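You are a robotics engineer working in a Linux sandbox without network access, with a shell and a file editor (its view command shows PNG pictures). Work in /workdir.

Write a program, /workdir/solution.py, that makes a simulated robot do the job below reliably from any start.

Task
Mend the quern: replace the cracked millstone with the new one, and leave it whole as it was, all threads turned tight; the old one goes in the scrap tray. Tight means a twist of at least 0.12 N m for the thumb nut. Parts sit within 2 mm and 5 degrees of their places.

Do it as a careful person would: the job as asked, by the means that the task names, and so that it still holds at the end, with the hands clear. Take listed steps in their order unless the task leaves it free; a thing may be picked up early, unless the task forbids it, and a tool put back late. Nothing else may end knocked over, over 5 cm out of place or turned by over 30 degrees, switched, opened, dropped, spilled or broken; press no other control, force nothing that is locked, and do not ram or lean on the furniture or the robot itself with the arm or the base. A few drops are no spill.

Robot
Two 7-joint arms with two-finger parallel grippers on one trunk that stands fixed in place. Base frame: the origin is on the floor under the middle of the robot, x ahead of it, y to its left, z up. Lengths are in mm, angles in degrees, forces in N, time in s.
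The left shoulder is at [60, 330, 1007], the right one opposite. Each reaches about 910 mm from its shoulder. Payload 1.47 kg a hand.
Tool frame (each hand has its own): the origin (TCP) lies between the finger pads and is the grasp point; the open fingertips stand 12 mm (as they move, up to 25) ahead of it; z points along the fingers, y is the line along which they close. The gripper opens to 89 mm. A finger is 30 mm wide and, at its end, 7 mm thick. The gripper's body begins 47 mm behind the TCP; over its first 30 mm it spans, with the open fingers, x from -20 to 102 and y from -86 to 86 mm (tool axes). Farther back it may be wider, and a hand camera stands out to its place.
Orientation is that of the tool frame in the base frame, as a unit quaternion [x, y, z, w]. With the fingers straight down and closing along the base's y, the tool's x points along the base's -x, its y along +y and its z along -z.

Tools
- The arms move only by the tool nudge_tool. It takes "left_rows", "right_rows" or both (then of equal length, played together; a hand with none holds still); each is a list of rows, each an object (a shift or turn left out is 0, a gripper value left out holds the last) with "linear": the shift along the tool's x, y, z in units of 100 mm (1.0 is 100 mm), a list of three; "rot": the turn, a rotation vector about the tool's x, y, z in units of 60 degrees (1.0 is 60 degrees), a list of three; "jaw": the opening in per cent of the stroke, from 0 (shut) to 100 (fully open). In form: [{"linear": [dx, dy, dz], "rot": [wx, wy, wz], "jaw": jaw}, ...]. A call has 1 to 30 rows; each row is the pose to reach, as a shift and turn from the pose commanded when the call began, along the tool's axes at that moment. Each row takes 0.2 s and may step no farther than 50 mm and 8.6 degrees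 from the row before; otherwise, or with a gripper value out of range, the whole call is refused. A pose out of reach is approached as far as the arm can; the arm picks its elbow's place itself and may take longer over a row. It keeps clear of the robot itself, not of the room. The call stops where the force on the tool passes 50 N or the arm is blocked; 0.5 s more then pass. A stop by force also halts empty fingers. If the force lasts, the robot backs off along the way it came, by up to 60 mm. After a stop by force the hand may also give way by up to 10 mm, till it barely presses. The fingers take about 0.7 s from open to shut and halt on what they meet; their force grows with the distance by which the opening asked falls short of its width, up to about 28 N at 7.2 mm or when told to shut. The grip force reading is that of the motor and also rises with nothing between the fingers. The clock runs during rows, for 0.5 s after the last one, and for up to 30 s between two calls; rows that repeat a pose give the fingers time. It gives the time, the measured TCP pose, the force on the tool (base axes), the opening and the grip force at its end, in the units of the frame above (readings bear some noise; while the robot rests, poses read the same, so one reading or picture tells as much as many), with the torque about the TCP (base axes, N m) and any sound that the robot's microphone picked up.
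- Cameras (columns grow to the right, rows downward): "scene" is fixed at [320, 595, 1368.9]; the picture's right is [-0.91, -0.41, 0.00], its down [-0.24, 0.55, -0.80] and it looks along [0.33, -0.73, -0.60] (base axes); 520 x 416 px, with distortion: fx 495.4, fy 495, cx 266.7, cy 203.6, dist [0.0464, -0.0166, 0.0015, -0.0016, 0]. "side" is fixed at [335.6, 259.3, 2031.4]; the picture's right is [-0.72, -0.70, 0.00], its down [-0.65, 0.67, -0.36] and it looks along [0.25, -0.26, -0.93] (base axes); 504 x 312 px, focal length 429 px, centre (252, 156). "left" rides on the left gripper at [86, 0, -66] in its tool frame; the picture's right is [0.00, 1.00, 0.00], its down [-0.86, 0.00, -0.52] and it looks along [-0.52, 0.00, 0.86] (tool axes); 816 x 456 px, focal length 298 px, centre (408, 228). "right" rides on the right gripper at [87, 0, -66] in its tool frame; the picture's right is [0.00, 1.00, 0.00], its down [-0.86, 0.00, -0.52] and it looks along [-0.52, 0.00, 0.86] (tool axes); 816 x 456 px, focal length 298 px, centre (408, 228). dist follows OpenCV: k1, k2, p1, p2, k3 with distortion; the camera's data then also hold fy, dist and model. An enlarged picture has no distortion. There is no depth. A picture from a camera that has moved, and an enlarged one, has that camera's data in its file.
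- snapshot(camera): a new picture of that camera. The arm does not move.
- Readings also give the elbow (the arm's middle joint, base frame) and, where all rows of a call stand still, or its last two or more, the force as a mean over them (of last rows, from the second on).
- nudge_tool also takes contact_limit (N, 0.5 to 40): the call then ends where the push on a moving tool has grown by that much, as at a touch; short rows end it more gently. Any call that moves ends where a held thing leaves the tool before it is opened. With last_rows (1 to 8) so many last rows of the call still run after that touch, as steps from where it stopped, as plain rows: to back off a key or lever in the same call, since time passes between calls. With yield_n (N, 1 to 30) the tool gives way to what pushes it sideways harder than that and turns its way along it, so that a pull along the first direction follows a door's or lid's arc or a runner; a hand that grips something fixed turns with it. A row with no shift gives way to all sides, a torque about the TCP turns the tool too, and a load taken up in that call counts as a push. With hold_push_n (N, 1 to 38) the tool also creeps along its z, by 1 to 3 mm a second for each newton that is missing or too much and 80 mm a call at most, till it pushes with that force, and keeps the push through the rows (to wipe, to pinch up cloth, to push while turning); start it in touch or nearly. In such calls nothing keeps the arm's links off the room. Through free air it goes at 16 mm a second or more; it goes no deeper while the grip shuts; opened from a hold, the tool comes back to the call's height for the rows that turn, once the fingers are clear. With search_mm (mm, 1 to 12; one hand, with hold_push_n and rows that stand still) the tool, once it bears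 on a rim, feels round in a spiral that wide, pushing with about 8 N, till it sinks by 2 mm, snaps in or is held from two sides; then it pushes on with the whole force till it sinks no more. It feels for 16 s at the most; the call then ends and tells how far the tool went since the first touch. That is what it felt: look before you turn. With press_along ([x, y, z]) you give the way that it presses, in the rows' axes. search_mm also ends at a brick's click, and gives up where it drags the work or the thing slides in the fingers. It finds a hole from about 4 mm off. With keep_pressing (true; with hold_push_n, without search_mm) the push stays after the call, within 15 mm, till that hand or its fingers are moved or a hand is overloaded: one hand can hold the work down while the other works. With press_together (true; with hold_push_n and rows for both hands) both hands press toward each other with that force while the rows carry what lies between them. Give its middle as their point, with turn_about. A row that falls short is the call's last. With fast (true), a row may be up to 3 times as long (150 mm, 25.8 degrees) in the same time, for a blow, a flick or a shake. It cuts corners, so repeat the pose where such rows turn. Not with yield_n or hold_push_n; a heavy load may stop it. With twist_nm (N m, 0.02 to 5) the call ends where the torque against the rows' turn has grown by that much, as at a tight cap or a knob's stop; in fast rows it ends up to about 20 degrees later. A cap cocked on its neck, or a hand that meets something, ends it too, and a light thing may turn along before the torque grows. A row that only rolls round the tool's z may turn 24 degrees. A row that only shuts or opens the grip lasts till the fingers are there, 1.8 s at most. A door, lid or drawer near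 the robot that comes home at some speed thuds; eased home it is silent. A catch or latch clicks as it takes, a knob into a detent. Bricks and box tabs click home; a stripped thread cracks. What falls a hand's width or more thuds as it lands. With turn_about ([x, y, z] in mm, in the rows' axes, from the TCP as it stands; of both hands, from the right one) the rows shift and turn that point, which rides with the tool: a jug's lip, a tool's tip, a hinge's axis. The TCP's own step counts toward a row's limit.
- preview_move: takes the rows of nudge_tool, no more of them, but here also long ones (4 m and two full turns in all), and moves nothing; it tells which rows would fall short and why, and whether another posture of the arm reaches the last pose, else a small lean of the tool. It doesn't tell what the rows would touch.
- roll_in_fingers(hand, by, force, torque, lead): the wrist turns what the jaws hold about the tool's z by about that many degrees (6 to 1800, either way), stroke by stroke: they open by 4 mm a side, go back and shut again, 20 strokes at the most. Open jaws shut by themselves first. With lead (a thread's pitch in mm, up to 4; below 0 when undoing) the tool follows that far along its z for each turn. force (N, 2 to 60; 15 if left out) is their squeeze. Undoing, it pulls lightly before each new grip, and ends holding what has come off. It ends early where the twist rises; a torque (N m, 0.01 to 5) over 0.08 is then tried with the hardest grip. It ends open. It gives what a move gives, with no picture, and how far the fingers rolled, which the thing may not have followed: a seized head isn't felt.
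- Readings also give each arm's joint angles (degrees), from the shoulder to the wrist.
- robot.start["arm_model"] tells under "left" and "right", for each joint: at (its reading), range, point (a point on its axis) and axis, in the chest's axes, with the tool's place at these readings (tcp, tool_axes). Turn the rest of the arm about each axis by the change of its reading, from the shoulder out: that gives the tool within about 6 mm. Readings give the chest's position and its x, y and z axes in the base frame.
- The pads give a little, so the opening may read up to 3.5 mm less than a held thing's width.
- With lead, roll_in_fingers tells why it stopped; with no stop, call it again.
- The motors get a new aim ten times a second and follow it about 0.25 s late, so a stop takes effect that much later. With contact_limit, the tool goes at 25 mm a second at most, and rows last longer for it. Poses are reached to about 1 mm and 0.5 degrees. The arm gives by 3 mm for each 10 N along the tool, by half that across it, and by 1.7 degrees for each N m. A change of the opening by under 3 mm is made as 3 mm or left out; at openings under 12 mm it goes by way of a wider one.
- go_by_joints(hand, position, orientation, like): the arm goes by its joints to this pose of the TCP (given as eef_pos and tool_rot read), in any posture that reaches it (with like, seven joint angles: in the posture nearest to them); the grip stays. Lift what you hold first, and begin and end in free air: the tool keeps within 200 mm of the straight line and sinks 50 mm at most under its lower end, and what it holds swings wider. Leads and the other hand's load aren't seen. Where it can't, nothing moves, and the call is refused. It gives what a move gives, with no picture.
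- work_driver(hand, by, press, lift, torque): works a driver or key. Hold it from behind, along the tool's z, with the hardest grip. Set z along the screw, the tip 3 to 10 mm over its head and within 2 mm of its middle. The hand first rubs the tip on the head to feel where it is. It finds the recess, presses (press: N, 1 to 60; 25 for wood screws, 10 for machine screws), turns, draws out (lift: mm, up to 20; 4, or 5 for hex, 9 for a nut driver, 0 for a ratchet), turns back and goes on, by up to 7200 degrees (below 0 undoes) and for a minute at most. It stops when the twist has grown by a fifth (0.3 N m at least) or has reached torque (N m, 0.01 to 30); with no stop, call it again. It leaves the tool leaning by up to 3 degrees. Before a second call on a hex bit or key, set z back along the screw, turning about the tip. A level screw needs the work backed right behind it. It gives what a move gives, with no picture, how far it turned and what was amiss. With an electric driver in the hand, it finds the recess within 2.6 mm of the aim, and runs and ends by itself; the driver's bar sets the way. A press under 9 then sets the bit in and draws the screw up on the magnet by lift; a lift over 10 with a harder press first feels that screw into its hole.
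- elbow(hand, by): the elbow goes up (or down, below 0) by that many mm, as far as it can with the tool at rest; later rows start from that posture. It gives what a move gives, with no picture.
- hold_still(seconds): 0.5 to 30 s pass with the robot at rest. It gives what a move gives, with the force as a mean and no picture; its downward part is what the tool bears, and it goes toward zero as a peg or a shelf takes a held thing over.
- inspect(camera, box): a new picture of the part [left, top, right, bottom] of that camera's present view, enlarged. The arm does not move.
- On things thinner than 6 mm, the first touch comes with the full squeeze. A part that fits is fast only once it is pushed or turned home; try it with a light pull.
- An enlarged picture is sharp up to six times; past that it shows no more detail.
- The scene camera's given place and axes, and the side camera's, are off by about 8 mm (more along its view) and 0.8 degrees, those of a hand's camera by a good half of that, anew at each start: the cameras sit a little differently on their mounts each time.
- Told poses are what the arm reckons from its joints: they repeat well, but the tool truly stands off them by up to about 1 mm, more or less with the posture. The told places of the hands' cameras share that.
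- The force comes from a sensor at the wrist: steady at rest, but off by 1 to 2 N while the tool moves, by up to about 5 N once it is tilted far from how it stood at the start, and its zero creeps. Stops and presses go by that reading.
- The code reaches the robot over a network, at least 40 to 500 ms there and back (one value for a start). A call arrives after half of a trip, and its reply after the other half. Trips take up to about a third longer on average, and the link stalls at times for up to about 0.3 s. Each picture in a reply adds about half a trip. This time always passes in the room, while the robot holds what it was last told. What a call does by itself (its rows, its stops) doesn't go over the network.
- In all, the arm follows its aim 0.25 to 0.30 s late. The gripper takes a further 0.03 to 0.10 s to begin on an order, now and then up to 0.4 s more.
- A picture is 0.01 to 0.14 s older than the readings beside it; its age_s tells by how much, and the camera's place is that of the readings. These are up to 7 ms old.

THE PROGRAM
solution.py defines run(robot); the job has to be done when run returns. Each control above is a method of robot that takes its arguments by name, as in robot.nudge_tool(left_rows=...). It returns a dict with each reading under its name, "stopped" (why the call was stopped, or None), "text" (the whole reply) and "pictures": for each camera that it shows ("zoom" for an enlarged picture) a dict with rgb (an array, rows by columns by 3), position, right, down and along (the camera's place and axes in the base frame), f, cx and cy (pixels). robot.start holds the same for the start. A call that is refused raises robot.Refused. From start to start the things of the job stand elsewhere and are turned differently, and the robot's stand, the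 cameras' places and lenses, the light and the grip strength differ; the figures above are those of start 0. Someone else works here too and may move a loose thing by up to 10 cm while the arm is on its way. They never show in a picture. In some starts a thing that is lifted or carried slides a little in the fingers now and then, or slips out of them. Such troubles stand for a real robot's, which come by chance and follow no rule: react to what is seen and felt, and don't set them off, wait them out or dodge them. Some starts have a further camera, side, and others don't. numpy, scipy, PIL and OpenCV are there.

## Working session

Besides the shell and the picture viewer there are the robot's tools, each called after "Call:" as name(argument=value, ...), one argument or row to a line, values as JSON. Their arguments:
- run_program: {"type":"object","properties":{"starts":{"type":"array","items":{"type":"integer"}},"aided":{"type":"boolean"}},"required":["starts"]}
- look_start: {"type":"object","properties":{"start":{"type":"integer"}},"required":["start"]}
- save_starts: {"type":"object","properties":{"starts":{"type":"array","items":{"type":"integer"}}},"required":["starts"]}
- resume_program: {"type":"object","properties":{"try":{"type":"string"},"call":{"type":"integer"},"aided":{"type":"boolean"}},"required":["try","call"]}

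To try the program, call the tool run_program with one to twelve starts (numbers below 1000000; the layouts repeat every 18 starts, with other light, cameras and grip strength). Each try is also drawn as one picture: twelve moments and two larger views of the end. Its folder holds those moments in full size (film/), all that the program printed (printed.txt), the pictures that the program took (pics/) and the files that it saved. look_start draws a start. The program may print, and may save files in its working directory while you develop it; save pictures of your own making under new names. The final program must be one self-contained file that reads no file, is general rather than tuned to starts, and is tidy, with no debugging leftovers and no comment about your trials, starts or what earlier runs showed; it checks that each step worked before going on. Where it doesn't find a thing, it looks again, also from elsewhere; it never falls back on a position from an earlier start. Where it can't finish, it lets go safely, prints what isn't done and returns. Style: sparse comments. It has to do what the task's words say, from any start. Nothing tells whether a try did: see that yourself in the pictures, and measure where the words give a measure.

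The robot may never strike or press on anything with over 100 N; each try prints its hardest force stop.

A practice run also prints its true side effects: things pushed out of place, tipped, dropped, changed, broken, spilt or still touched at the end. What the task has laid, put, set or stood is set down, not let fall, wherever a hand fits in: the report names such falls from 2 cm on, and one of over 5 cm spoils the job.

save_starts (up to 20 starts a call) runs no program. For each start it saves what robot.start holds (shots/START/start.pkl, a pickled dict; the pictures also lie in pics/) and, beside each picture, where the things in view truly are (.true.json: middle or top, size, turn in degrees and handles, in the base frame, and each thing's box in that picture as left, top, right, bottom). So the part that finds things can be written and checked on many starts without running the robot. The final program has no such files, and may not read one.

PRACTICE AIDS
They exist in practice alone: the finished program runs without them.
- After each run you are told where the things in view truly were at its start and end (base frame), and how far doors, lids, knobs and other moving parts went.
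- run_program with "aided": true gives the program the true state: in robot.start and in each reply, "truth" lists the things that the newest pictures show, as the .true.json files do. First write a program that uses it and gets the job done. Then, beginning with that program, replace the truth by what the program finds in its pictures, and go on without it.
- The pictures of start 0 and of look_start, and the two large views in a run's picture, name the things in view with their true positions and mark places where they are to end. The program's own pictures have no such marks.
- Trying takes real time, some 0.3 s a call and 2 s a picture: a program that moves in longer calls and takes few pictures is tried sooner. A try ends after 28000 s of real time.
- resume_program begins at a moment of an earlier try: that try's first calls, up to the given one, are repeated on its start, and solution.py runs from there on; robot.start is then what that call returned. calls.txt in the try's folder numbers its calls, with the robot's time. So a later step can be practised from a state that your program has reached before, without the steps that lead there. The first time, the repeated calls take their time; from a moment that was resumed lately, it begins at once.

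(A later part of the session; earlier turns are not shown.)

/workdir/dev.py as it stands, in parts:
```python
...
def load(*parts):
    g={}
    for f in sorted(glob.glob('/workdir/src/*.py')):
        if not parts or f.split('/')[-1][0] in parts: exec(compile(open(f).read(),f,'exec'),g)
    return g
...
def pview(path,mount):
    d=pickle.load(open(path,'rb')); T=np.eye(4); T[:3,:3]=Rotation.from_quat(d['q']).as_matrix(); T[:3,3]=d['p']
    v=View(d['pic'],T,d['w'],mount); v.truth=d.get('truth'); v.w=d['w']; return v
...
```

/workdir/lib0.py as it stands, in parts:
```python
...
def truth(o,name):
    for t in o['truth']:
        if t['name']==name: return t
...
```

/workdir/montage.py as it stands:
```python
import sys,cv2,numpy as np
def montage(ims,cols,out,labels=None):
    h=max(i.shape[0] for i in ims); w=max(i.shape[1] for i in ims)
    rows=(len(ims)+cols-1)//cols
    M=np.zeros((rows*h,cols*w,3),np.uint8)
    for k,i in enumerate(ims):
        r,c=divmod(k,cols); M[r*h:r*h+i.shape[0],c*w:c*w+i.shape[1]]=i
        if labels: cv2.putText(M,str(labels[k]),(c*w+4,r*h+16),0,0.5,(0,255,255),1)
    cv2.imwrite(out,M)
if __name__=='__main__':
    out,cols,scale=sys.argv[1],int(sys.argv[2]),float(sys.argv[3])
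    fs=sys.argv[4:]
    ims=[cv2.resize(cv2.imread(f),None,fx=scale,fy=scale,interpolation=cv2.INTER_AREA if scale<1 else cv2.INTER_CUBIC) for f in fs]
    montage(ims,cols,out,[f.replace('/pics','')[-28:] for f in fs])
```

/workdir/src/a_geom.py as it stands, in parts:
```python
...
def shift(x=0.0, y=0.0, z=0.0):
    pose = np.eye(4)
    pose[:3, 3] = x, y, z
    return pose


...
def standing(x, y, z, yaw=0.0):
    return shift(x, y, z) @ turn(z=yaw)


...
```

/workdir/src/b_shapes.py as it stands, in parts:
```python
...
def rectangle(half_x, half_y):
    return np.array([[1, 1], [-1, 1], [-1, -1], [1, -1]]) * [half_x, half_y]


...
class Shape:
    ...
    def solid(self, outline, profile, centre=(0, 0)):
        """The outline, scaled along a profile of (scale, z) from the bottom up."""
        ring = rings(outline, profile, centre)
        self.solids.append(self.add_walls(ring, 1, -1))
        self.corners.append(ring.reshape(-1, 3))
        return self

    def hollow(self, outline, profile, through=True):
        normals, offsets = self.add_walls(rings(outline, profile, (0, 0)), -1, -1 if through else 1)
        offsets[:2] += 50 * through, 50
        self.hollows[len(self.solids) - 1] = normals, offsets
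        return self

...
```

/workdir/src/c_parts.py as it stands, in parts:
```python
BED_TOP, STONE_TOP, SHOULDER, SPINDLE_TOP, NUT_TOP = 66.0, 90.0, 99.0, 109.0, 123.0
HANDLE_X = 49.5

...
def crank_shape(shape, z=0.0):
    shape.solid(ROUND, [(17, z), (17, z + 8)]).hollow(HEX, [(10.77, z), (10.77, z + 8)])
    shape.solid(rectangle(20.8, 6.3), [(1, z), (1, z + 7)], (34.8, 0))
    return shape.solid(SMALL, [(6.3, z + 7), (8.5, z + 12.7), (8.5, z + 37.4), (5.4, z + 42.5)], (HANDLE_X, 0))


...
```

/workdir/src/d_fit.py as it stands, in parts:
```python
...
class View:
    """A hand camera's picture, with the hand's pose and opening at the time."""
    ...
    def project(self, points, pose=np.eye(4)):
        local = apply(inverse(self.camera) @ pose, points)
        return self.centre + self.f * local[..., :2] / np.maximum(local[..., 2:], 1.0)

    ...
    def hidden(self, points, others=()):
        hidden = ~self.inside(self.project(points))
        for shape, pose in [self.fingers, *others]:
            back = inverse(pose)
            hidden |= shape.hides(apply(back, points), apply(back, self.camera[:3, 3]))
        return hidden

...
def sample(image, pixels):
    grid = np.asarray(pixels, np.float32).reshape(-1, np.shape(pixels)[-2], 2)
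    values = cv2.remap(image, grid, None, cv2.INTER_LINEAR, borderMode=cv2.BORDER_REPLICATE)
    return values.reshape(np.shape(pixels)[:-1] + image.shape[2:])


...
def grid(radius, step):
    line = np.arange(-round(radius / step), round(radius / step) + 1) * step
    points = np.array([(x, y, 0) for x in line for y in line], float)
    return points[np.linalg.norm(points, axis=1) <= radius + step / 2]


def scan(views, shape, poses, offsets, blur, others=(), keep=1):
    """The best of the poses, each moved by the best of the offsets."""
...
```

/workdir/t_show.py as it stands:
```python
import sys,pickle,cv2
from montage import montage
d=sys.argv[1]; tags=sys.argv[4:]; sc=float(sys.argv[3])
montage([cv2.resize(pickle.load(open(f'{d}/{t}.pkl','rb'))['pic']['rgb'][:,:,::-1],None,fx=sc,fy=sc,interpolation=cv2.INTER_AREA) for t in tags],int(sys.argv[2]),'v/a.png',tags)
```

```bash
cd /workdir && python3 montage.py v/a.png 3 0.62 shots/{0,1,2,3,4,5}/pics/000_{left,right}.png && python3 t_show.py runs/006_start1 3 0.62 survey0 cal0 cal1 nut_held crank_held old_held tray_look left_survey new_right && cp v/a.png v/b.png && python3 montage.py v/a.png 3 0.62 shots/{0,1,2,3,4,5}/pics/000_{left,right}.png
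```

```text
(no output)
```

View /workdir/v/a.png

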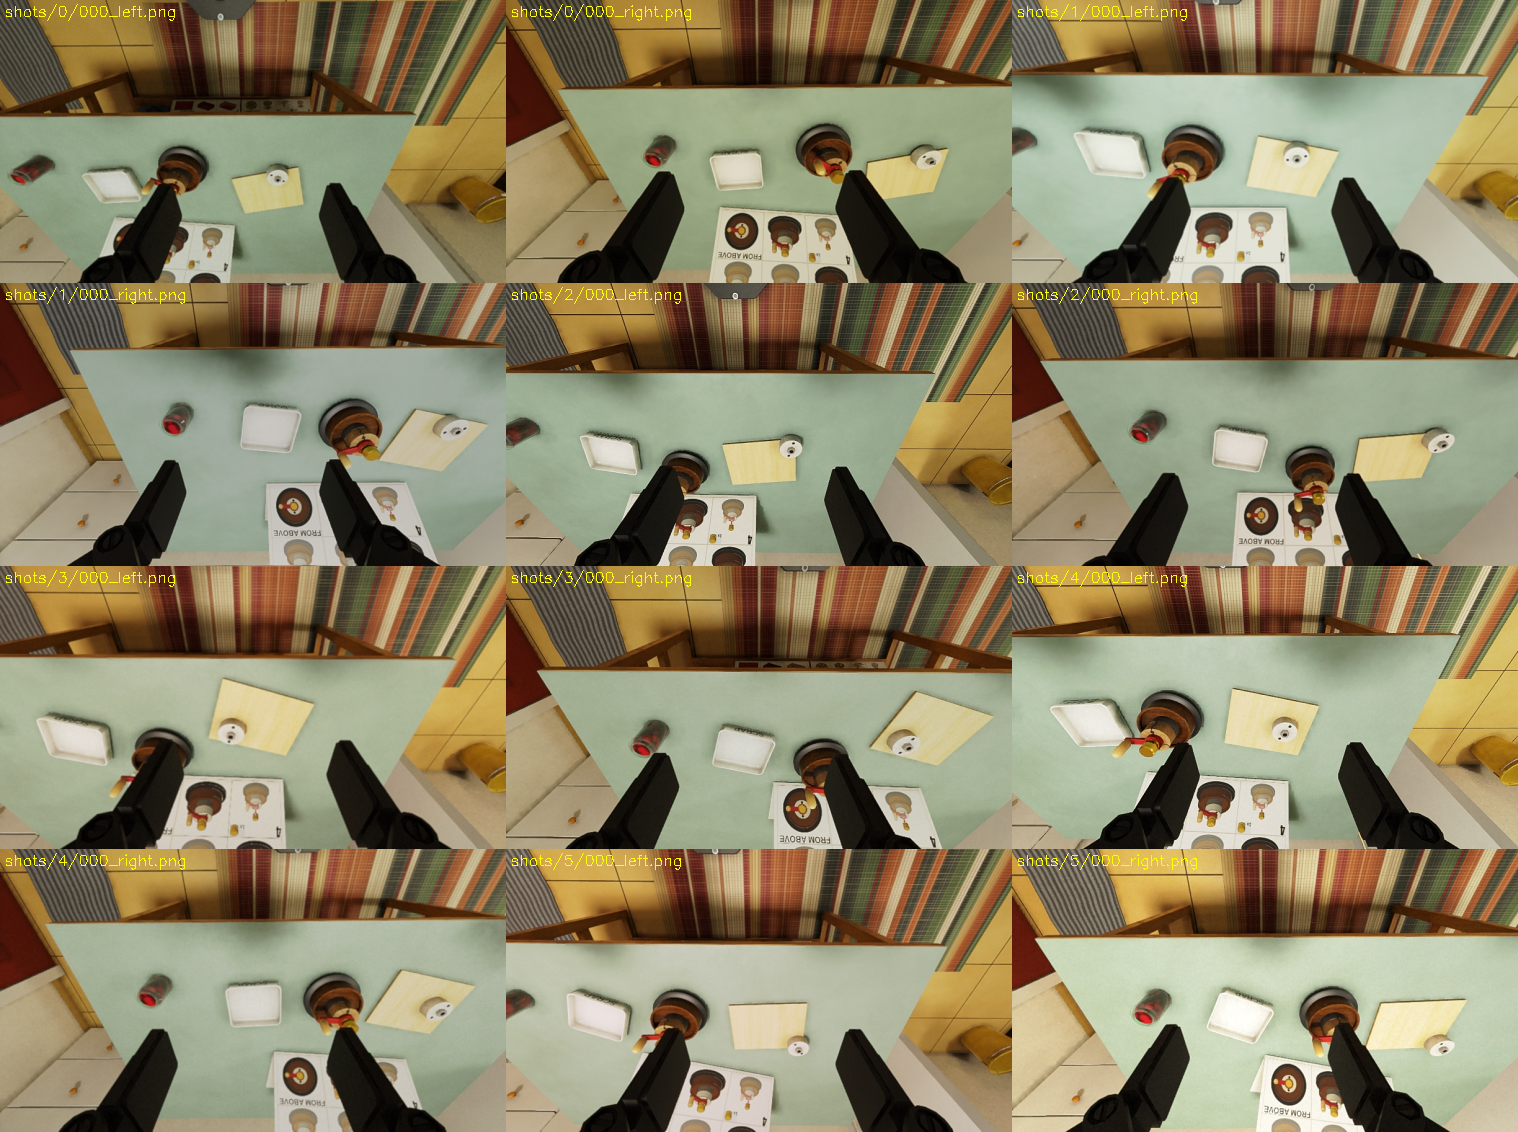

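View /workdir/v/b.png

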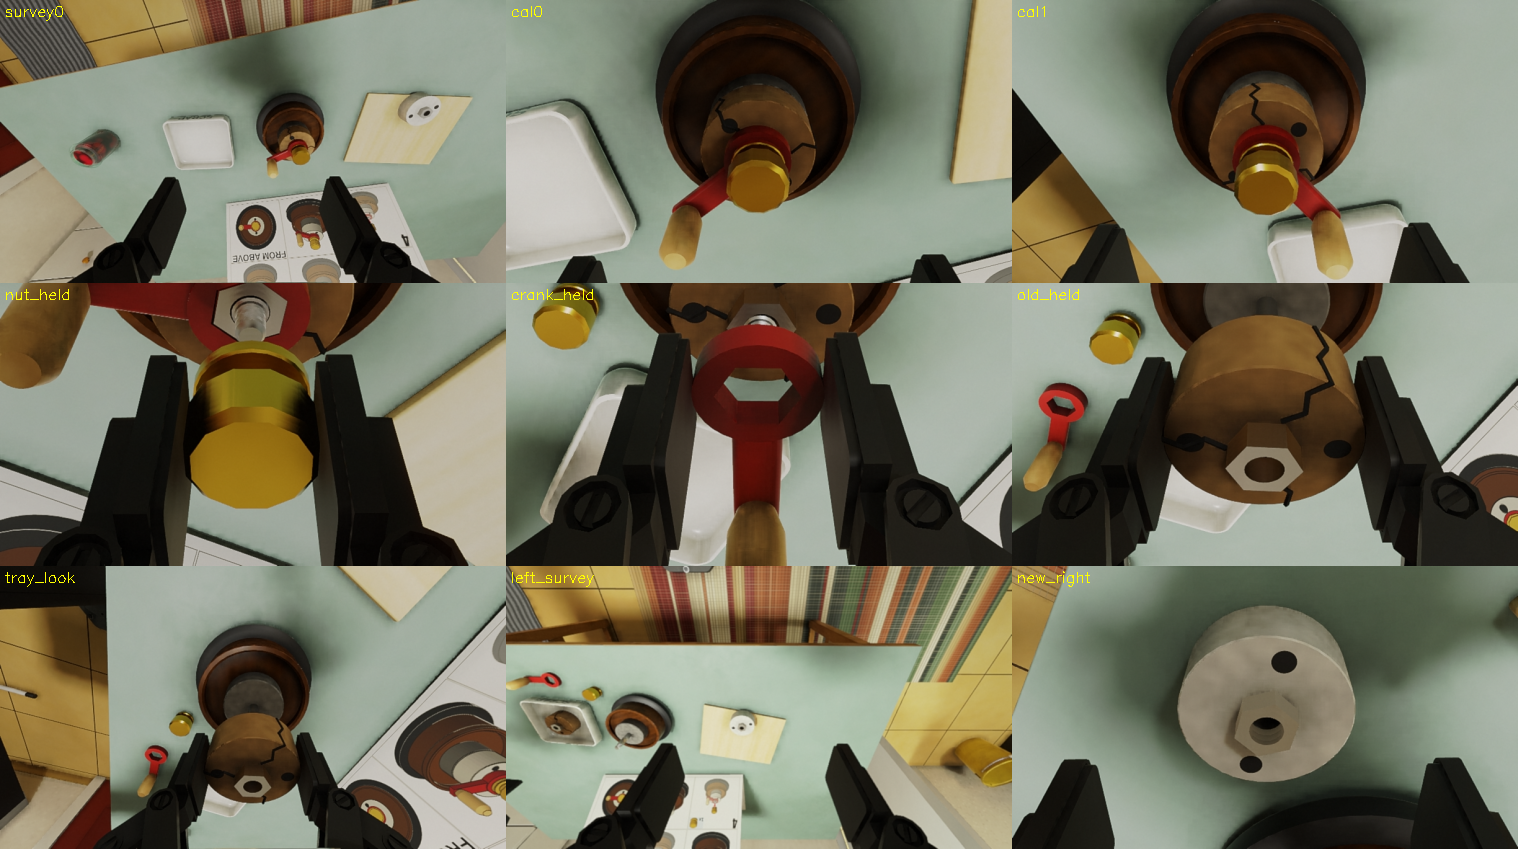

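```bash
cd /workdir && cut -c1-260 runs/006_start1/printed.txt | head -70; python3 - <<'E'
import pickle,json,numpy as np
for s in range(18):
    d=pickle.load(open(f'shots/{s}/start.pkl','rb')); t={x['name']:x for x in json.load(open(f'shots/{s}/pics/000_scene.true.json'))['things']}
    g=lambda n:t[n]['centre'][:2] if n in t else None
    q=np.array(g('spice quern')); n=np.array(g('new millstone'))
    print(s,d['chest position'],q,'R%.0f L%.0f'%(np.linalg.norm(q-[60,-330]),np.linalg.norm(q-[60,330])),n,'R%.0f L%.0f'%(np.linalg.norm(n-[60,-330]),np.linalg.norm(n-[60,330])),g('scrap tray'),g('cherry jar'),list(d['pictures']))
E
```

```text
corr t 23.4 [573.2  54.1 899.8] yaw -90.2 F [0.1, 0.0, 0.0] M [0.0, 0.0, 0.0] w 0.0  
corr t 24.2 [572.2  54.2 899.6] yaw -89.6 F [-0.1, 0.1, -0.3] M [-0.03, 0.0, 0.0] w 0.0  
corr t 25.1 [573.5  53.6 900.8] yaw -90.2 F [0.2, -0.2, -0.1] M [0.02, 0.02, 0.0] w 0.0  
touch t 27.7 [573.2  54.  888.5] yaw -90.2 F [-0.2, -0.3, 0.6] M [0.01, -0.03, 0.0] w 0.0 stopped in row 10 (right hand): the force on the tool changed by as mu 
grip t 32.1 [573.5  54.3 873. ] yaw -90.2 F [2.5, 0.5, -0.1] M [0.02, -0.04, 0.0] w 27.5  
roll t 101.2 [573.8  53.4 875.8] yaw 0.3 F [0.0, 0.1, -0.1] M [-0.01, -0.01, -0.01] w 40.8  {'fingers rolled': -810.0, 'strokes': 6}
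roll t 175.4 [573.3  52.9 878.6] yaw 20.9 F [0.1, 0.0, -0.2] M [-0.01, -0.01, -0.01] w 40.8  {'fingers rolled': -920.0, 'strokes': 6}
roll t 234.4 [573.2  53.  885.9] yaw -329.0 F [-0.1, 0.3, -0.9] M [-0.04, -0.03, -0.02] w 26.9 it has come off its thread and is still held {'fingers rolled': -730.0, 'strokes': 5}
     nut_held thumb nut [573.0, 54.0, 880.0] -134.0 1 in hand [-0.1  1.2 21. ]
     nut_held spice quern [573.0, 54.0, 794.0] -69.0 0 in hand [  0.6   0.7 107. ]
set t 240.8 [502.7 -35.3 773.2] yaw -328.9 F [0.3, 0.0, 0.0] M [-0.05, 0.05, -0.01] w 26.9 stopped in row 9 (right hand): the force on the tool changed by as muc 
     nut_set thumb nut [502.0, -35.0, 752.0] -134.0 1 in hand [ 0.5  0.7 21.2]
     crank_held quern crank [580.0, 34.0, 880.0] -70.0 0 in hand [-21.2  -0.7   5.2]
set t 261.9 [ 474.1 -115.7  765.5] yaw -89.9 F [0.1, 0.2, 0.1] M [-0.02, 0.02, -0.02] w 33.9 stopped in row 9 (right hand): the force on the tool changed by as muc 
     old_held cracked millstone [573.0, 53.0, 875.0] -73.0 0 in hand [-1.5 -0.   9.8]
set t 277.8 [ 580.4 -135.4  769.5] yaw -97.1 F [0.5, 0.5, 0.1] M [-0.04, 0.05, -0.01] w 57.6 stopped in row 8 (right hand): the force on the tool changed by as muc 
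     new_left new millstone [576.0, 294.0, 764.0] -165.0 0 in hand [ 0.1  0.3 85.8]
     new_left_held new millstone [577.0, 295.0, 784.0] -165.0 0 in hand [-1.1  0.5 11.4]
set t 292.7 [477.6 139.2 767.7] yaw 10.1 F [-0.2, 0.1, -1.8] M [-0.02, -0.02, 0.01] w 57.6 stopped in row 8 (left hand): the force on the tool changed by as much 
     new_right new millstone [478.0, 139.0, 756.0] -165.0 0 in hand [-1.5  0.6 64.4]
     new_held new millstone [573.0, 54.0, 876.0] 112.0 0 in hand [-0.6  0.   9.4]
     new_held spice quern [573.0, 54.0, 794.0] -69.0 0 in hand [-0.8 -0.1 91.4]
over t 317.0 [573.2  54.2 881.5] yaw -104.1 F [-0.1, -0.1, -1.4] M [0.0, -0.02, -0.01] w 57.6  
stone in t 321.4 [573.3  53.8 848.2] yaw -104.0 F [1.0, -0.5, -2.2] M [-0.04, -0.03, -0.01] w 57.6 stopped in row 19 (right hand): the force on the tool changed by as mu 
     new_in new millstone [573.0, 54.0, 839.0] 111.0 0 in hand [ 0.1 -0.4  9.2]
     new_in spice quern [573.0, 54.0, 794.0] -69.0 0 in hand [ 0.  -0.4 54.2]
     new_on new millstone [573.0, 53.0, 822.0] 111.0 0 in hand [-1.8  0.5 77.2]
     crank_table quern crank [473.0, -137.0, 761.0] -91.0 0 in hand [-21.4  -0.7  54. ]
     crank_held2 quern crank [581.0, 34.0, 880.0] -67.0 1 in hand [-22.2   0.4   5.5]
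crank in t 337.7 [573.3  53.8 863.5] yaw -68.9 F [0.1, 0.1, -0.5] M [0.0, 0.01, -0.01] w 33.9 stopped in row 8 (right hand): the force on the tool changed by as muc 
     crank_in quern crank [582.0, 34.0, 858.0] -67.0 1 in hand [-21.6   1.    5.5]
search t 347.9 [572.9  53.  855.5] yaw -69.2 F [0.7, 0.8, 0.6] M [-0.02, 0.02, -0.02] w 33.9 stopped in row 3 (right hand): it sank and bears again, or is held fro {'the right tool went since the first touch': [-0.5, -1.3, -1.3]}
     crank_in2 quern crank [581.0, 33.0, 852.0] -67.0 0 in hand [-21.6   0.5   3.3]
     crank_on2 quern crank [581.0, 33.0, 851.0] -67.0 1 in hand [-21.7   0.6  63.8]
     crank_on2 new millstone [573.0, 53.0, 822.0] 113.0 0 in hand [-0.5  0.1 93. ]
     nut_table thumb nut [502.0, -35.0, 752.0] -134.0 0 in hand [ 2.5  1.8 62.8]
     nut_held2 thumb nut [574.0, 54.0, 873.0] -134.0 0 in hand [-0.8  0.3 21.8]
nut on t 363.8 [572.5  53.5 880.7] yaw -19.8 F [-0.2, -0.4, -0.7] M [-0.03, 0.06, 0.0] w 27.5 stopped in row 14 (right hand): the force on the tool changed by as mu 
     nut_on thumb nut [573.0, 54.0, 859.0] -134.0 0 in hand [-0.3  0.6 21.7]
turn t 367.2 [574.8  53.7 880.1] yaw -150.2 F [3.8, -0.5, 4.2] M [0.11, -0.04, 0.02] w 27.5  
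     nut_turn thumb nut [573.0, 54.0, 858.0] 96.0 0 in hand [-1.6 -1.2 22.1]
turn t 370.6 [573.6  51.9 879.5] yaw -280.6 F [-0.6, -3.9, 3.9] M [-0.01, 0.04, 0.01] w 27.5  
     nut_turn thumb nut [573.0, 54.0, 858.0] -34.0 0 in hand [-2.   1.  21.5]
roll t 442.7 [573.6  53.1 876.9] yaw -280.9 F [0.0, 0.1, 0.1] M [-0.02, -0.01, 0.0] w 41.6  {'fingers rolled': 1090.0, 'strokes': 7}
     nut_end thumb nut [573.0, 54.0, 854.0] -45.0 0 in hand [-0.9  1.1 22.9]
     nut_end spice quern [573.0, 54.0, 794.0] -69.0 0 in hand [-1.1  2.  82.9]
     nut_end quern crank [582.0, 34.0, 851.0] -68.0 1 in hand [ 17.1 -11.5  26.1]
roll t 511.5 [573.6  53.3 873.2] yaw -148.4 F [-0.1, 0.0, -0.1] M [0.01, -0.02, -0.02] w 41.9 the twist at the wrist rose to the torque asked for {'fingers rolled': 820.0, 'strokes': 7}
     nut_end thumb nut [573.0, 54.0, 851.0] -135.0 0 in hand [-0.4 -1.2 22.2]
     nut_end spice quern [573.0, 54.0, 794.0] -69.0 0 in hand [-1.  -1.8 79.2]
     nut_end quern crank [582.0, 34.0, 851.0] -68.0 1 in hand [-3.2 20.6 22.4]
e: [-0.18, 0.16, -0.13]
right_moment: [0.01, -0.02, -0.02]
right_gripper_width: 41.9
right_grasp_force: 0.1
right_joint angles: [27.9, 38.7, 12.7, 78.7, -9.7, 63.0, 10.7]
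right_elbow: [251.9, -214.9, 1202.9]
chest position: [0.1, 0.0, 1007.2]
chest axes: [[1.0, 0.0, 0.0], [0.0, 1.0, 0.0], [0.0, 0.0, 1.0]]
fingers rolled: 820.0
strokes: 7
stopped: the twist at the wrist rose to the torque asked for
0 [0.1, 0.1, 1006.9] [602. -42.] R614 L657 [625. 224.] R791 L575 [669.0, -261.0] [590.0, -440.0] ['scene', 'right', 'left', 'side']
1 [0.1, 0.0, 1007.2] [573.  54.] R641 L583 [576. 294.] R810 L517 [580.0, -135.0] [540.0, -340.0] ['scene', 'right', 'left', 'side']
2 [-0.1, -0.1, 1007.2] [ 685. -100.] R666 L759 [589. 202.] R750 L544 [623.0, -291.0] [540.0, -490.0] ['scene', 'right', 'left', 'side']
3 [-0.1, 0.0, 1006.9] [682. -50.] R682 L729 [610. 122.] R712 L588 [645.0, -244.0] [590.0, -440.0] ['scene', 'right', 'left', 'side']
4 [0.0, 0.0, 1007.1] [581. -29.] R602 L633 [609. 235.] R788 L557 [597.0, -218.0] [540.0, -440.0] ['scene', 'right', 'left', 'side']
5 [-0.1, -0.1, 1007.0] [628.   3.] R658 L655 [734. 315.] R933 L674 [638.0, -207.0] [590.0, -390.0] ['scene', 'right', 'left', 'side']
6 [0.0, -0.0, 1006.9] [632. -99.] R617 L715 [566. 136.] R688 L542 [556.0, -294.0] [490.0, -490.0] ['scene', 'right', 'left', 'side']
7 [0.0, -0.0, 1007.0] [510.  20.] R570 L546 [523. 305.] R786 L464 [556.0, -176.0] [490.0, -390.0] ['scene', 'right', 'left', 'side']
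8 [-0.1, -0.0, 1007.0] [520.  13.] R574 L559 [497. 180.] R672 L462 [577.0, -205.0] [490.0, -390.0] ['scene', 'right', 'left', 'side']
9 [-0.1, -0.1, 1006.8] [514. -41.] R538 L586 [662. 156.] R774 L627 [534.0, -221.0] [490.0, -440.0] ['scene', 'right', 'left', 'side']
10 [0.1, -0.1, 1007.0] [ 558. -100.] R549 L658 [578.  52.] R644 L588 [610.0, -303.0] [490.0, -490.0] ['scene', 'right', 'left', 'side']
11 [0.2, -0.0, 1007.0] [512. -32.] R541 L579 [542. 192.] R710 L501 [591.0, -251.0] [490.0, -440.0] ['scene', 'right', 'left', 'side']
12 [0.0, -0.0, 1007.0] [542.  20.] R596 L573 [668. 305.] R879 L609 [652.0, -199.0] [540.0, -390.0] ['scene', 'right', 'left', 'side']
13 [0.1, -0.0, 1007.1] [ 622. -107.] R605 L712 [623. 175.] R756 L584 [561.0, -296.0] None ['scene', 'right', 'left', 'side']
14 [0.2, 0.0, 1006.8] [585. -54.] R593 L650 [600. 156.] R726 L567 [614.0, -255.0] [540.0, -440.0] ['scene', 'right', 'left', 'side']
15 [0.1, 0.0, 1007.0] [501. -53.] R521 L584 [511. 144.] R654 L488 [533.0, -224.0] [490.0, -440.0] ['scene', 'right', 'left', 'side']
16 [0.1, 0.2, 1007.0] [585. -43.] R598 L644 [552. 116.] R664 L537 [526.0, -214.0] [490.0, -440.0] ['scene', 'right', 'left', 'side']
17 [0.0, 0.1, 1007.0] [660.  -3.] R683 L686 [672. 203.] R812 L625 [692.0, -213.0] [590.0, -390.0] ['scene', 'right', 'left', 'side']
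```

Call:
save_starts(
  starts=[100,101,102,103,104,105,106,107,108,109,110,111,112,113,114,115,116,117],
)

```text
shots/100: start.pkl, pics/000_scene.true.json, pics/000_right.true.json, pics/000_left.true.json, pics/000_side.true.json
shots/101: start.pkl, pics/000_scene.true.json, pics/000_right.true.json, pics/000_left.true.json, pics/000_side.true.json
shots/102: start.pkl, pics/000_scene.true.json, pics/000_right.true.json, pics/000_left.true.json, pics/000_side.true.json
shots/103: start.pkl, pics/000_scene.true.json, pics/000_right.true.json, pics/000_left.true.json, pics/000_side.true.json
shots/104: start.pkl, pics/000_scene.true.json, pics/000_right.true.json, pics/000_left.true.json, pics/000_side.true.json
shots/105: start.pkl, pics/000_scene.true.json, pics/000_right.true.json, pics/000_left.true.json, pics/000_side.true.json
shots/106: start.pkl, pics/000_scene.true.json, pics/000_right.true.json, pics/000_left.true.json, pics/000_side.true.json
shots/107: start.pkl, pics/000_scene.true.json, pics/000_right.true.json, pics/000_left.true.json, pics/000_side.true.json
shots/108: start.pkl, pics/000_scene.true.json, pics/000_right.true.json, pics/000_left.true.json, pics/000_side.true.json
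shots/109: start.pkl, pics/000_scene.true.json, pics/000_right.true.json, pics/000_left.true.json, pics/000_side.true.json
shots/110: start.pkl, pics/000_scene.true.json, pics/000_right.true.json, pics/000_left.true.json, pics/000_side.true.json
shots/111: start.pkl, pics/000_scene.true.json, pics/000_right.true.json, pics/000_left.true.json, pics/000_side.true.json
shots/112: start.pkl, pics/000_scene.true.json, pics/000_right.true.json, pics/000_left.true.json, pics/000_side.true.json
shots/113: start.pkl, pics/000_scene.true.json, pics/000_right.true.json, pics/000_left.true.json, pics/000_side.true.json
shots/114: start.pkl, pics/000_scene.true.json, pics/000_right.true.json, pics/000_left.true.json, pics/000_side.true.json
shots/115: start.pkl, pics/000_scene.true.json, pics/000_right.true.json, pics/000_left.true.json, pics/000_side.true.json
shots/116: start.pkl, pics/000_scene.true.json, pics/000_right.true.json, pics/000_left.true.json, pics/000_side.true.json
shots/117: start.pkl, pics/000_scene.true.json, pics/000_right.true.json, pics/000_left.true.json, pics/000_side.true.json
```

```bash
cd /workdir && python3 - <<'E'
import re
s=open('src/c_parts.py').read()
s=s.replace("HANDLE_X = 49.5","HANDLE_X = 49.0")
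s=s.replace("""    shape.solid(ROUND, [(17, z), (17, z + 8)]).hollow(HEX, [(10.77, z), (10.77, z + 8)])
    shape.solid(rectangle(20.8, 6.3), [(1, z), (1, z + 7)], (34.8, 0))
    return shape.solid(SMALL, [(6.3, z + 7), (8.5, z + 12.7), (8.5, z + 37.4), (5.4, z + 42.5)], (HANDLE_X, 0))""",
"""    shape.solid(ROUND, [(16.6, z), (16.6, z + 8)]).hollow(HEX, [(10.85, z), (10.85, z + 8)])
    shape.solid(rectangle(20.6, 6.6), [(1, z), (1, z + 7)], (34.6, 0))
    return shape.solid(SMALL, [(6, z + 7), (8.5, z + 13.5), (8.5, z + 38), (5, z + 42.6)], (HANDLE_X, 0))""")
open('src/c_parts.py','w').write(s)
E
cat >> dev.py <<'E'

SHOTS=list(range(18))+list(range(100,118))
def start_views(s):
    d=pickle.load(open(f'/workdir/shots/{s}/start.pkl','rb')); vs=[]
    for c in('left','right'):
        T=np.eye(4); T[:3,:3]=Rotation.from_quat(d[c+'_tool_rot']).as_matrix(); T[:3,3]=d[c+'_eef_pos']
        vs.append(View(d['pictures'][c],T,d[c+'_gripper_width'],np.zeros(6)))
    t={}
    for c in('scene','left','right'): t.update({x['name']:x for x in json.load(open(f'/workdir/shots/{s}/pics/000_{c}.true.json'))['things']})
    return vs,t
E
cat > t_col.py <<'E'
from dev import *
ims=[]
for s in [1,2,100,103,107,111]:
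    vs,t=start_views(s); v=vs[1]
    L=cv2.GaussianBlur(np.log(v.rgb.astype(np.float32)+8),(0,0),1.0)
    u=L[...,0]-L[...,1]; w=L[...,2]-L[...,1]
    g=np.sqrt((cv2.Sobel(v.image,5,1,0,scale=.25)**2+cv2.Sobel(v.image,5,0,1,scale=.25)**2).sum(2))
    ims+=[v.rgb[:,:,::-1],cv2.applyColorMap(np.clip((u+.25)*510,0,255).astype(np.uint8),cv2.COLORMAP_JET),cv2.applyColorMap(np.clip((w+.5)*400,0,255).astype(np.uint8),cv2.COLORMAP_JET),cv2.applyColorMap(np.clip(g*2550,0,255).astype(np.uint8),cv2.COLORMAP_JET)]
montage([cv2.resize(i[80:],None,fx=.56,fy=.56,interpolation=cv2.INTER_AREA) for i in ims],4,'v/a.png')
E
python3 t_col.py
```

```text
(no output)
```

View /workdir/v/a.png

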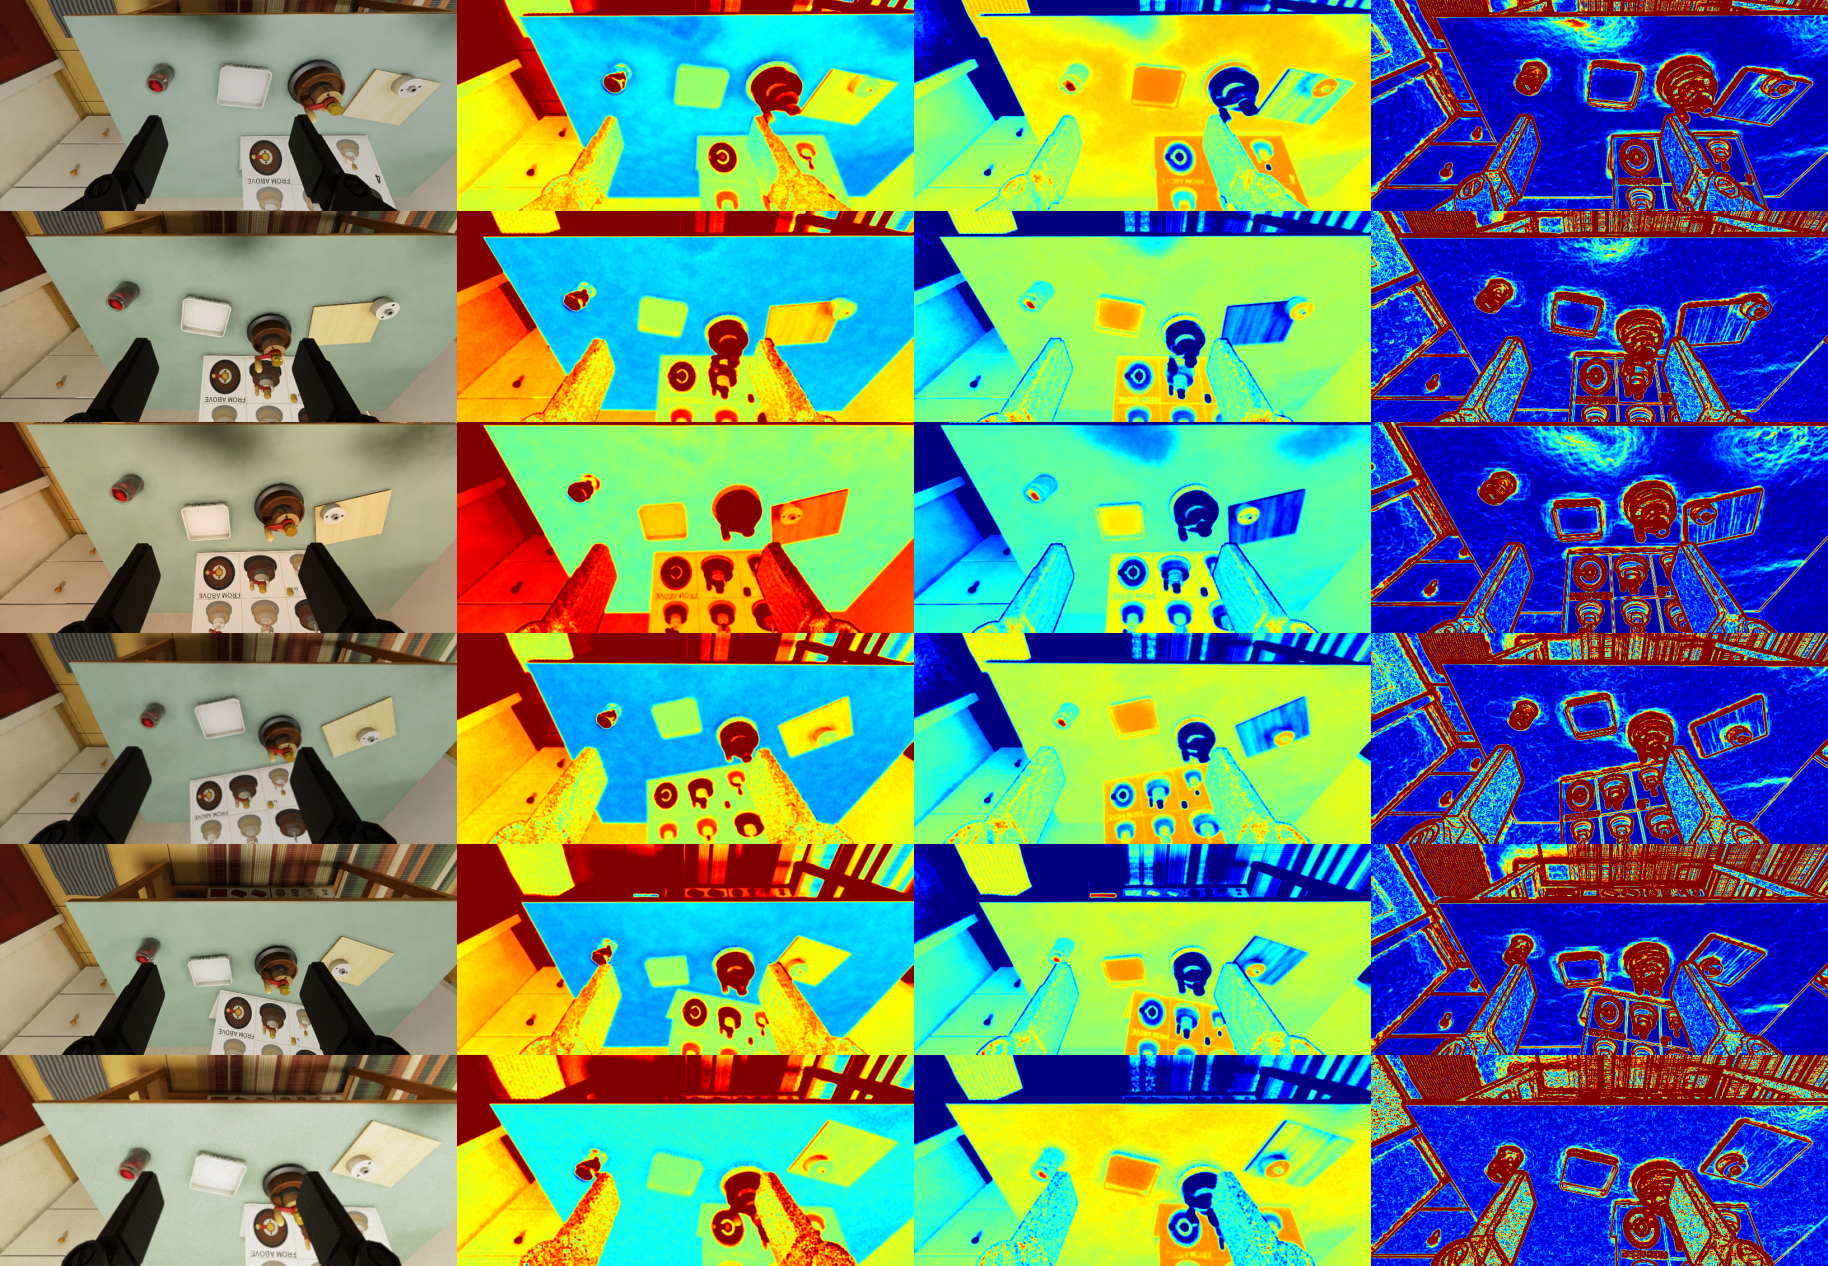

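```bash
cd /workdir && cat > t_col2.py <<'E'
from dev import *
def feat(v):
    L=cv2.GaussianBlur(np.log(v.rgb.astype(np.float32)+8),(0,0),1.0)
    return np.dstack([L[...,0]-L[...,1],L[...,2]-L[...,1],L[...,1]])
def tabcol(v):
    X,Y=np.meshgrid(np.arange(400,800,8.),np.arange(-450,450,8.)); P=np.stack([X,Y,X*0+740],-1).reshape(-1,3)
    P=P[~v.hidden(P)]; f=sample(feat(v),v.project(P))
    c=np.median(f,0)
    for k in range(3): c=np.median(f[np.linalg.norm((f-c)*[1,.5,.1],axis=1)<.06],0)
    return c
S={}
def add(n,f): S.setdefault(n,[]).append(f)
def sil(v,shape,pose,er):
    m=np.zeros(v.rgb.shape[:2],np.uint8)
    for c in shape.corners: cv2.fillConvexPoly(m,cv2.convexHull(v.project(c,pose).astype(np.int32)),1)
    f=np.zeros_like(m)
    for c in v.fingers[0].corners: cv2.fillConvexPoly(f,cv2.convexHull(v.project(c,v.tool).astype(np.int32)),1)
    return (cv2.erode(m,np.ones((er,er)))>0)&(cv2.dilate(f,np.ones((41,41)))==0)
if __name__=='__main__':
  for s in SHOTS:
    vs,t=start_views(s)
    for v in vs:
        c=tabcol(v); F=feat(v)-c; add('raw table',c[None])
        q=t['spice quern']; 
        X,Y=np.meshgrid(np.arange(q['centre'][0]-150,q['centre'][0]-110,8.),np.arange(-350,350,8.)); P=np.stack([X,Y,X*0+740],-1).reshape(-1,3)
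        P=P[np.abs(P[:,1]-q['centre'][1])<100]; add('table front',sample(F,v.project(P)))
        for n,sh,z,er in(('scrap tray',TRAY,740,15),('new millstone',STONE,748,11),('spice quern',BASE,740,13)):
            T=standing(*t[n]['centre'][:2],z,t[n]['yaw']); T=scan([v],sh if sh is not BASE else WHOLE,[T],grid(16,2),2)[0]
            m=sil(v,sh,T,er)
            if m.sum()>20: add(n,F[m]); add(n+' med',np.median(F[m],0)[None])
  for s in(1,2):
    m=np.array({1:[-0.05,-0.36,-7.57,-0.14,0.11,0.02],2:[2.2,-4.5,4.2,-0.13,-0.15,-0.4]}[s])
    c=tabcol(pview(f'runs/006_start{s}/survey0.pkl',m))
    for tag,sh,n,h in(('nut_table',NUT,'thumb nut',12),('nut_held',NUT,'thumb nut',12),('crank_table',CRANK,'quern crank',21.5),('crank_held',CRANK,'quern crank',21.5),('old_held',STONE,'cracked millstone',16),('new_right',STONE,'new millstone',16),('new_held',STONE,'new millstone',16)):
        try: v=pview(f'runs/006_start{s}/{tag}.pkl',m)
        except FileNotFoundError: continue
        t=v.truth[n]; P=standing(*t['centre'],t['yaw'])@shift(-21.5 if sh is CRANK else 0,0,-h)
        add(f'{s}{tag}',(feat(v)-c)[sil(v,sh,P,15)])
  for n,f in S.items():
    p=np.percentile(np.vstack(f),[2,20,50,80,98],axis=0)
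    print('%-18s'%n,*[' '.join('%5.2f'%x for x in p[:,k])+' |' for k in range(3)])
E
python3 t_col2.py
```

```text
Traceback (most recent call last):
  File "/workdir/t_col2.py", line 28, in <module>
    T=standing(*t[n]['centre'][:2],z,t[n]['yaw']); T=scan([v],sh if sh is not BASE else WHOLE,[T],grid(16,2),2)[0]
                ~^^^
KeyError: 'scrap tray'
```

```bash
cd /workdir && python3 - <<'E'
from dev import *
for s in SHOTS:
    vs,t=start_views(s)
    if len(t)!=8 or 'scrap tray' not in t: print(s,list(t))
E
python3 montage.py v/a.png 6 0.5 shots/1{00,01,02,03,04,05,06,07,08,09,10,11,12,13,14,15,16,17}/pics/000_scene.png
```

```text
1 ['spice quern', 'new millstone', 'quern crank', 'thumb nut', 'cracked millstone', 'quern scrap', 'cherry jar', 'scrap tray', 'quern parts board']
2 ['spice quern', 'new millstone', 'quern crank', 'thumb nut', 'cracked millstone', 'quern scrap', 'scrap tray', 'cherry jar', 'quern parts board']
3 ['spice quern', 'new millstone', 'quern crank', 'thumb nut', 'cracked millstone', 'quern scrap', 'quern parts board', 'scrap tray', 'cherry jar']
4 ['spice quern', 'new millstone', 'quern crank', 'thumb nut', 'cracked millstone', 'quern scrap', 'quern parts board', 'scrap tray', 'cherry jar']
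5 ['spice quern', 'new millstone', 'quern crank', 'thumb nut', 'cracked millstone', 'quern scrap', 'scrap tray', 'cherry jar', 'quern parts board']
6 ['spice quern', 'new millstone', 'quern crank', 'thumb nut', 'cracked millstone', 'quern scrap', 'cherry jar', 'scrap tray', 'quern parts board']
7 ['spice quern', 'new millstone', 'quern crank', 'thumb nut', 'cracked millstone', 'quern scrap', 'quern parts board', 'scrap tray', 'cherry jar']
8 ['spice quern', 'new millstone', 'quern crank', 'thumb nut', 'cracked millstone', 'quern scrap', 'quern parts board', 'scrap tray', 'cherry jar']
9 ['spice quern', 'new millstone', 'quern crank', 'thumb nut', 'cracked millstone', 'quern scrap', 'scrap tray', 'cherry jar', 'quern parts board']
10 ['spice quern', 'new millstone', 'quern crank', 'thumb nut', 'cracked millstone', 'quern scrap', 'scrap tray', 'cherry jar', 'quern parts board']
11 ['spice quern', 'new millstone', 'quern crank', 'thumb nut', 'cracked millstone', 'quern scrap', 'cherry jar', 'scrap tray', 'quern parts board']
12 ['spice quern', 'new millstone', 'quern crank', 'thumb nut', 'cracked millstone', 'quern scrap', 'cherry jar', 'scrap tray', 'quern parts board']
14 ['spice quern', 'new millstone', 'quern crank', 'thumb nut', 'cracked millstone', 'quern scrap', 'cherry jar', 'quern parts board', 'scrap tray']
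15 ['spice quern', 'new millstone', 'quern crank', 'thumb nut', 'cracked millstone', 'quern scrap', 'scrap tray', 'quern parts board', 'cherry jar']
16 ['spice quern', 'new millstone', 'quern crank', 'thumb nut', 'cracked millstone', 'quern scrap', 'quern parts board', 'scrap tray', 'cherry jar']
17 ['spice quern', 'new millstone', 'quern crank', 'thumb nut', 'cracked millstone', 'quern scrap', 'cherry jar', 'quern parts board', 'scrap tray']
100 ['spice quern', 'new millstone', 'quern crank', 'thumb nut', 'cracked millstone', 'quern scrap', 'quern parts board', 'scrap tray', 'cherry jar']
101 ['spice quern', 'new millstone', 'quern crank', 'thumb nut', 'cracked millstone', 'quern scrap', 'scrap tray', 'quern parts board', 'cherry jar']
102 ['spice quern', 'new millstone', 'quern crank', 'thumb nut', 'cracked millstone', 'quern scrap', 'scrap tray', 'quern parts board', 'cherry jar']
103 ['spice quern', 'new millstone', 'quern crank', 'thumb nut', 'cracked millstone', 'quern scrap', 'scrap tray', 'cherry jar', 'quern parts board']
104 ['spice quern', 'new millstone', 'quern crank', 'thumb nut', 'cracked millstone', 'quern scrap', 'cherry jar', 'scrap tray', 'quern parts board']
105 ['spice quern', 'new millstone', 'quern crank', 'thumb nut', 'cracked millstone', 'quern scrap', 'quern parts board', 'scrap tray', 'cherry jar', 'quern leaflet']
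106 ['spice quern', 'new millstone', 'quern crank', 'thumb nut', 'cracked millstone', 'quern scrap', 'scrap tray', 'quern parts board', 'cherry jar']
107 ['spice quern', 'new millstone', 'quern crank', 'thumb nut', 'cracked millstone', 'quern scrap']
111 ['spice quern', 'new millstone', 'quern crank', 'thumb nut', 'cracked millstone', 'quern scrap', 'quern parts board', 'scrap tray', 'cherry jar']
112 ['spice quern', 'new millstone', 'quern crank', 'thumb nut', 'cracked millstone', 'quern scrap', 'quern parts board', 'scrap tray', 'cherry jar']
114 ['spice quern', 'new millstone', 'quern crank', 'thumb nut', 'cracked millstone', 'quern scrap', 'scrap tray', 'cherry jar', 'quern parts board']
115 ['spice quern', 'new millstone', 'quern crank', 'thumb nut', 'cracked millstone', 'quern scrap', 'quern parts board', 'scrap tray', 'cherry jar']
116 ['spice quern', 'new millstone', 'quern crank', 'thumb nut', 'cracked millstone', 'quern scrap', 'quern parts board', 'cherry jar', 'scrap tray', 'quern leaflet']
117 ['spice quern', 'new millstone', 'quern crank', 'thumb nut', 'cracked millstone', 'quern scrap', 'scrap tray', 'cherry jar', 'quern parts board']
```

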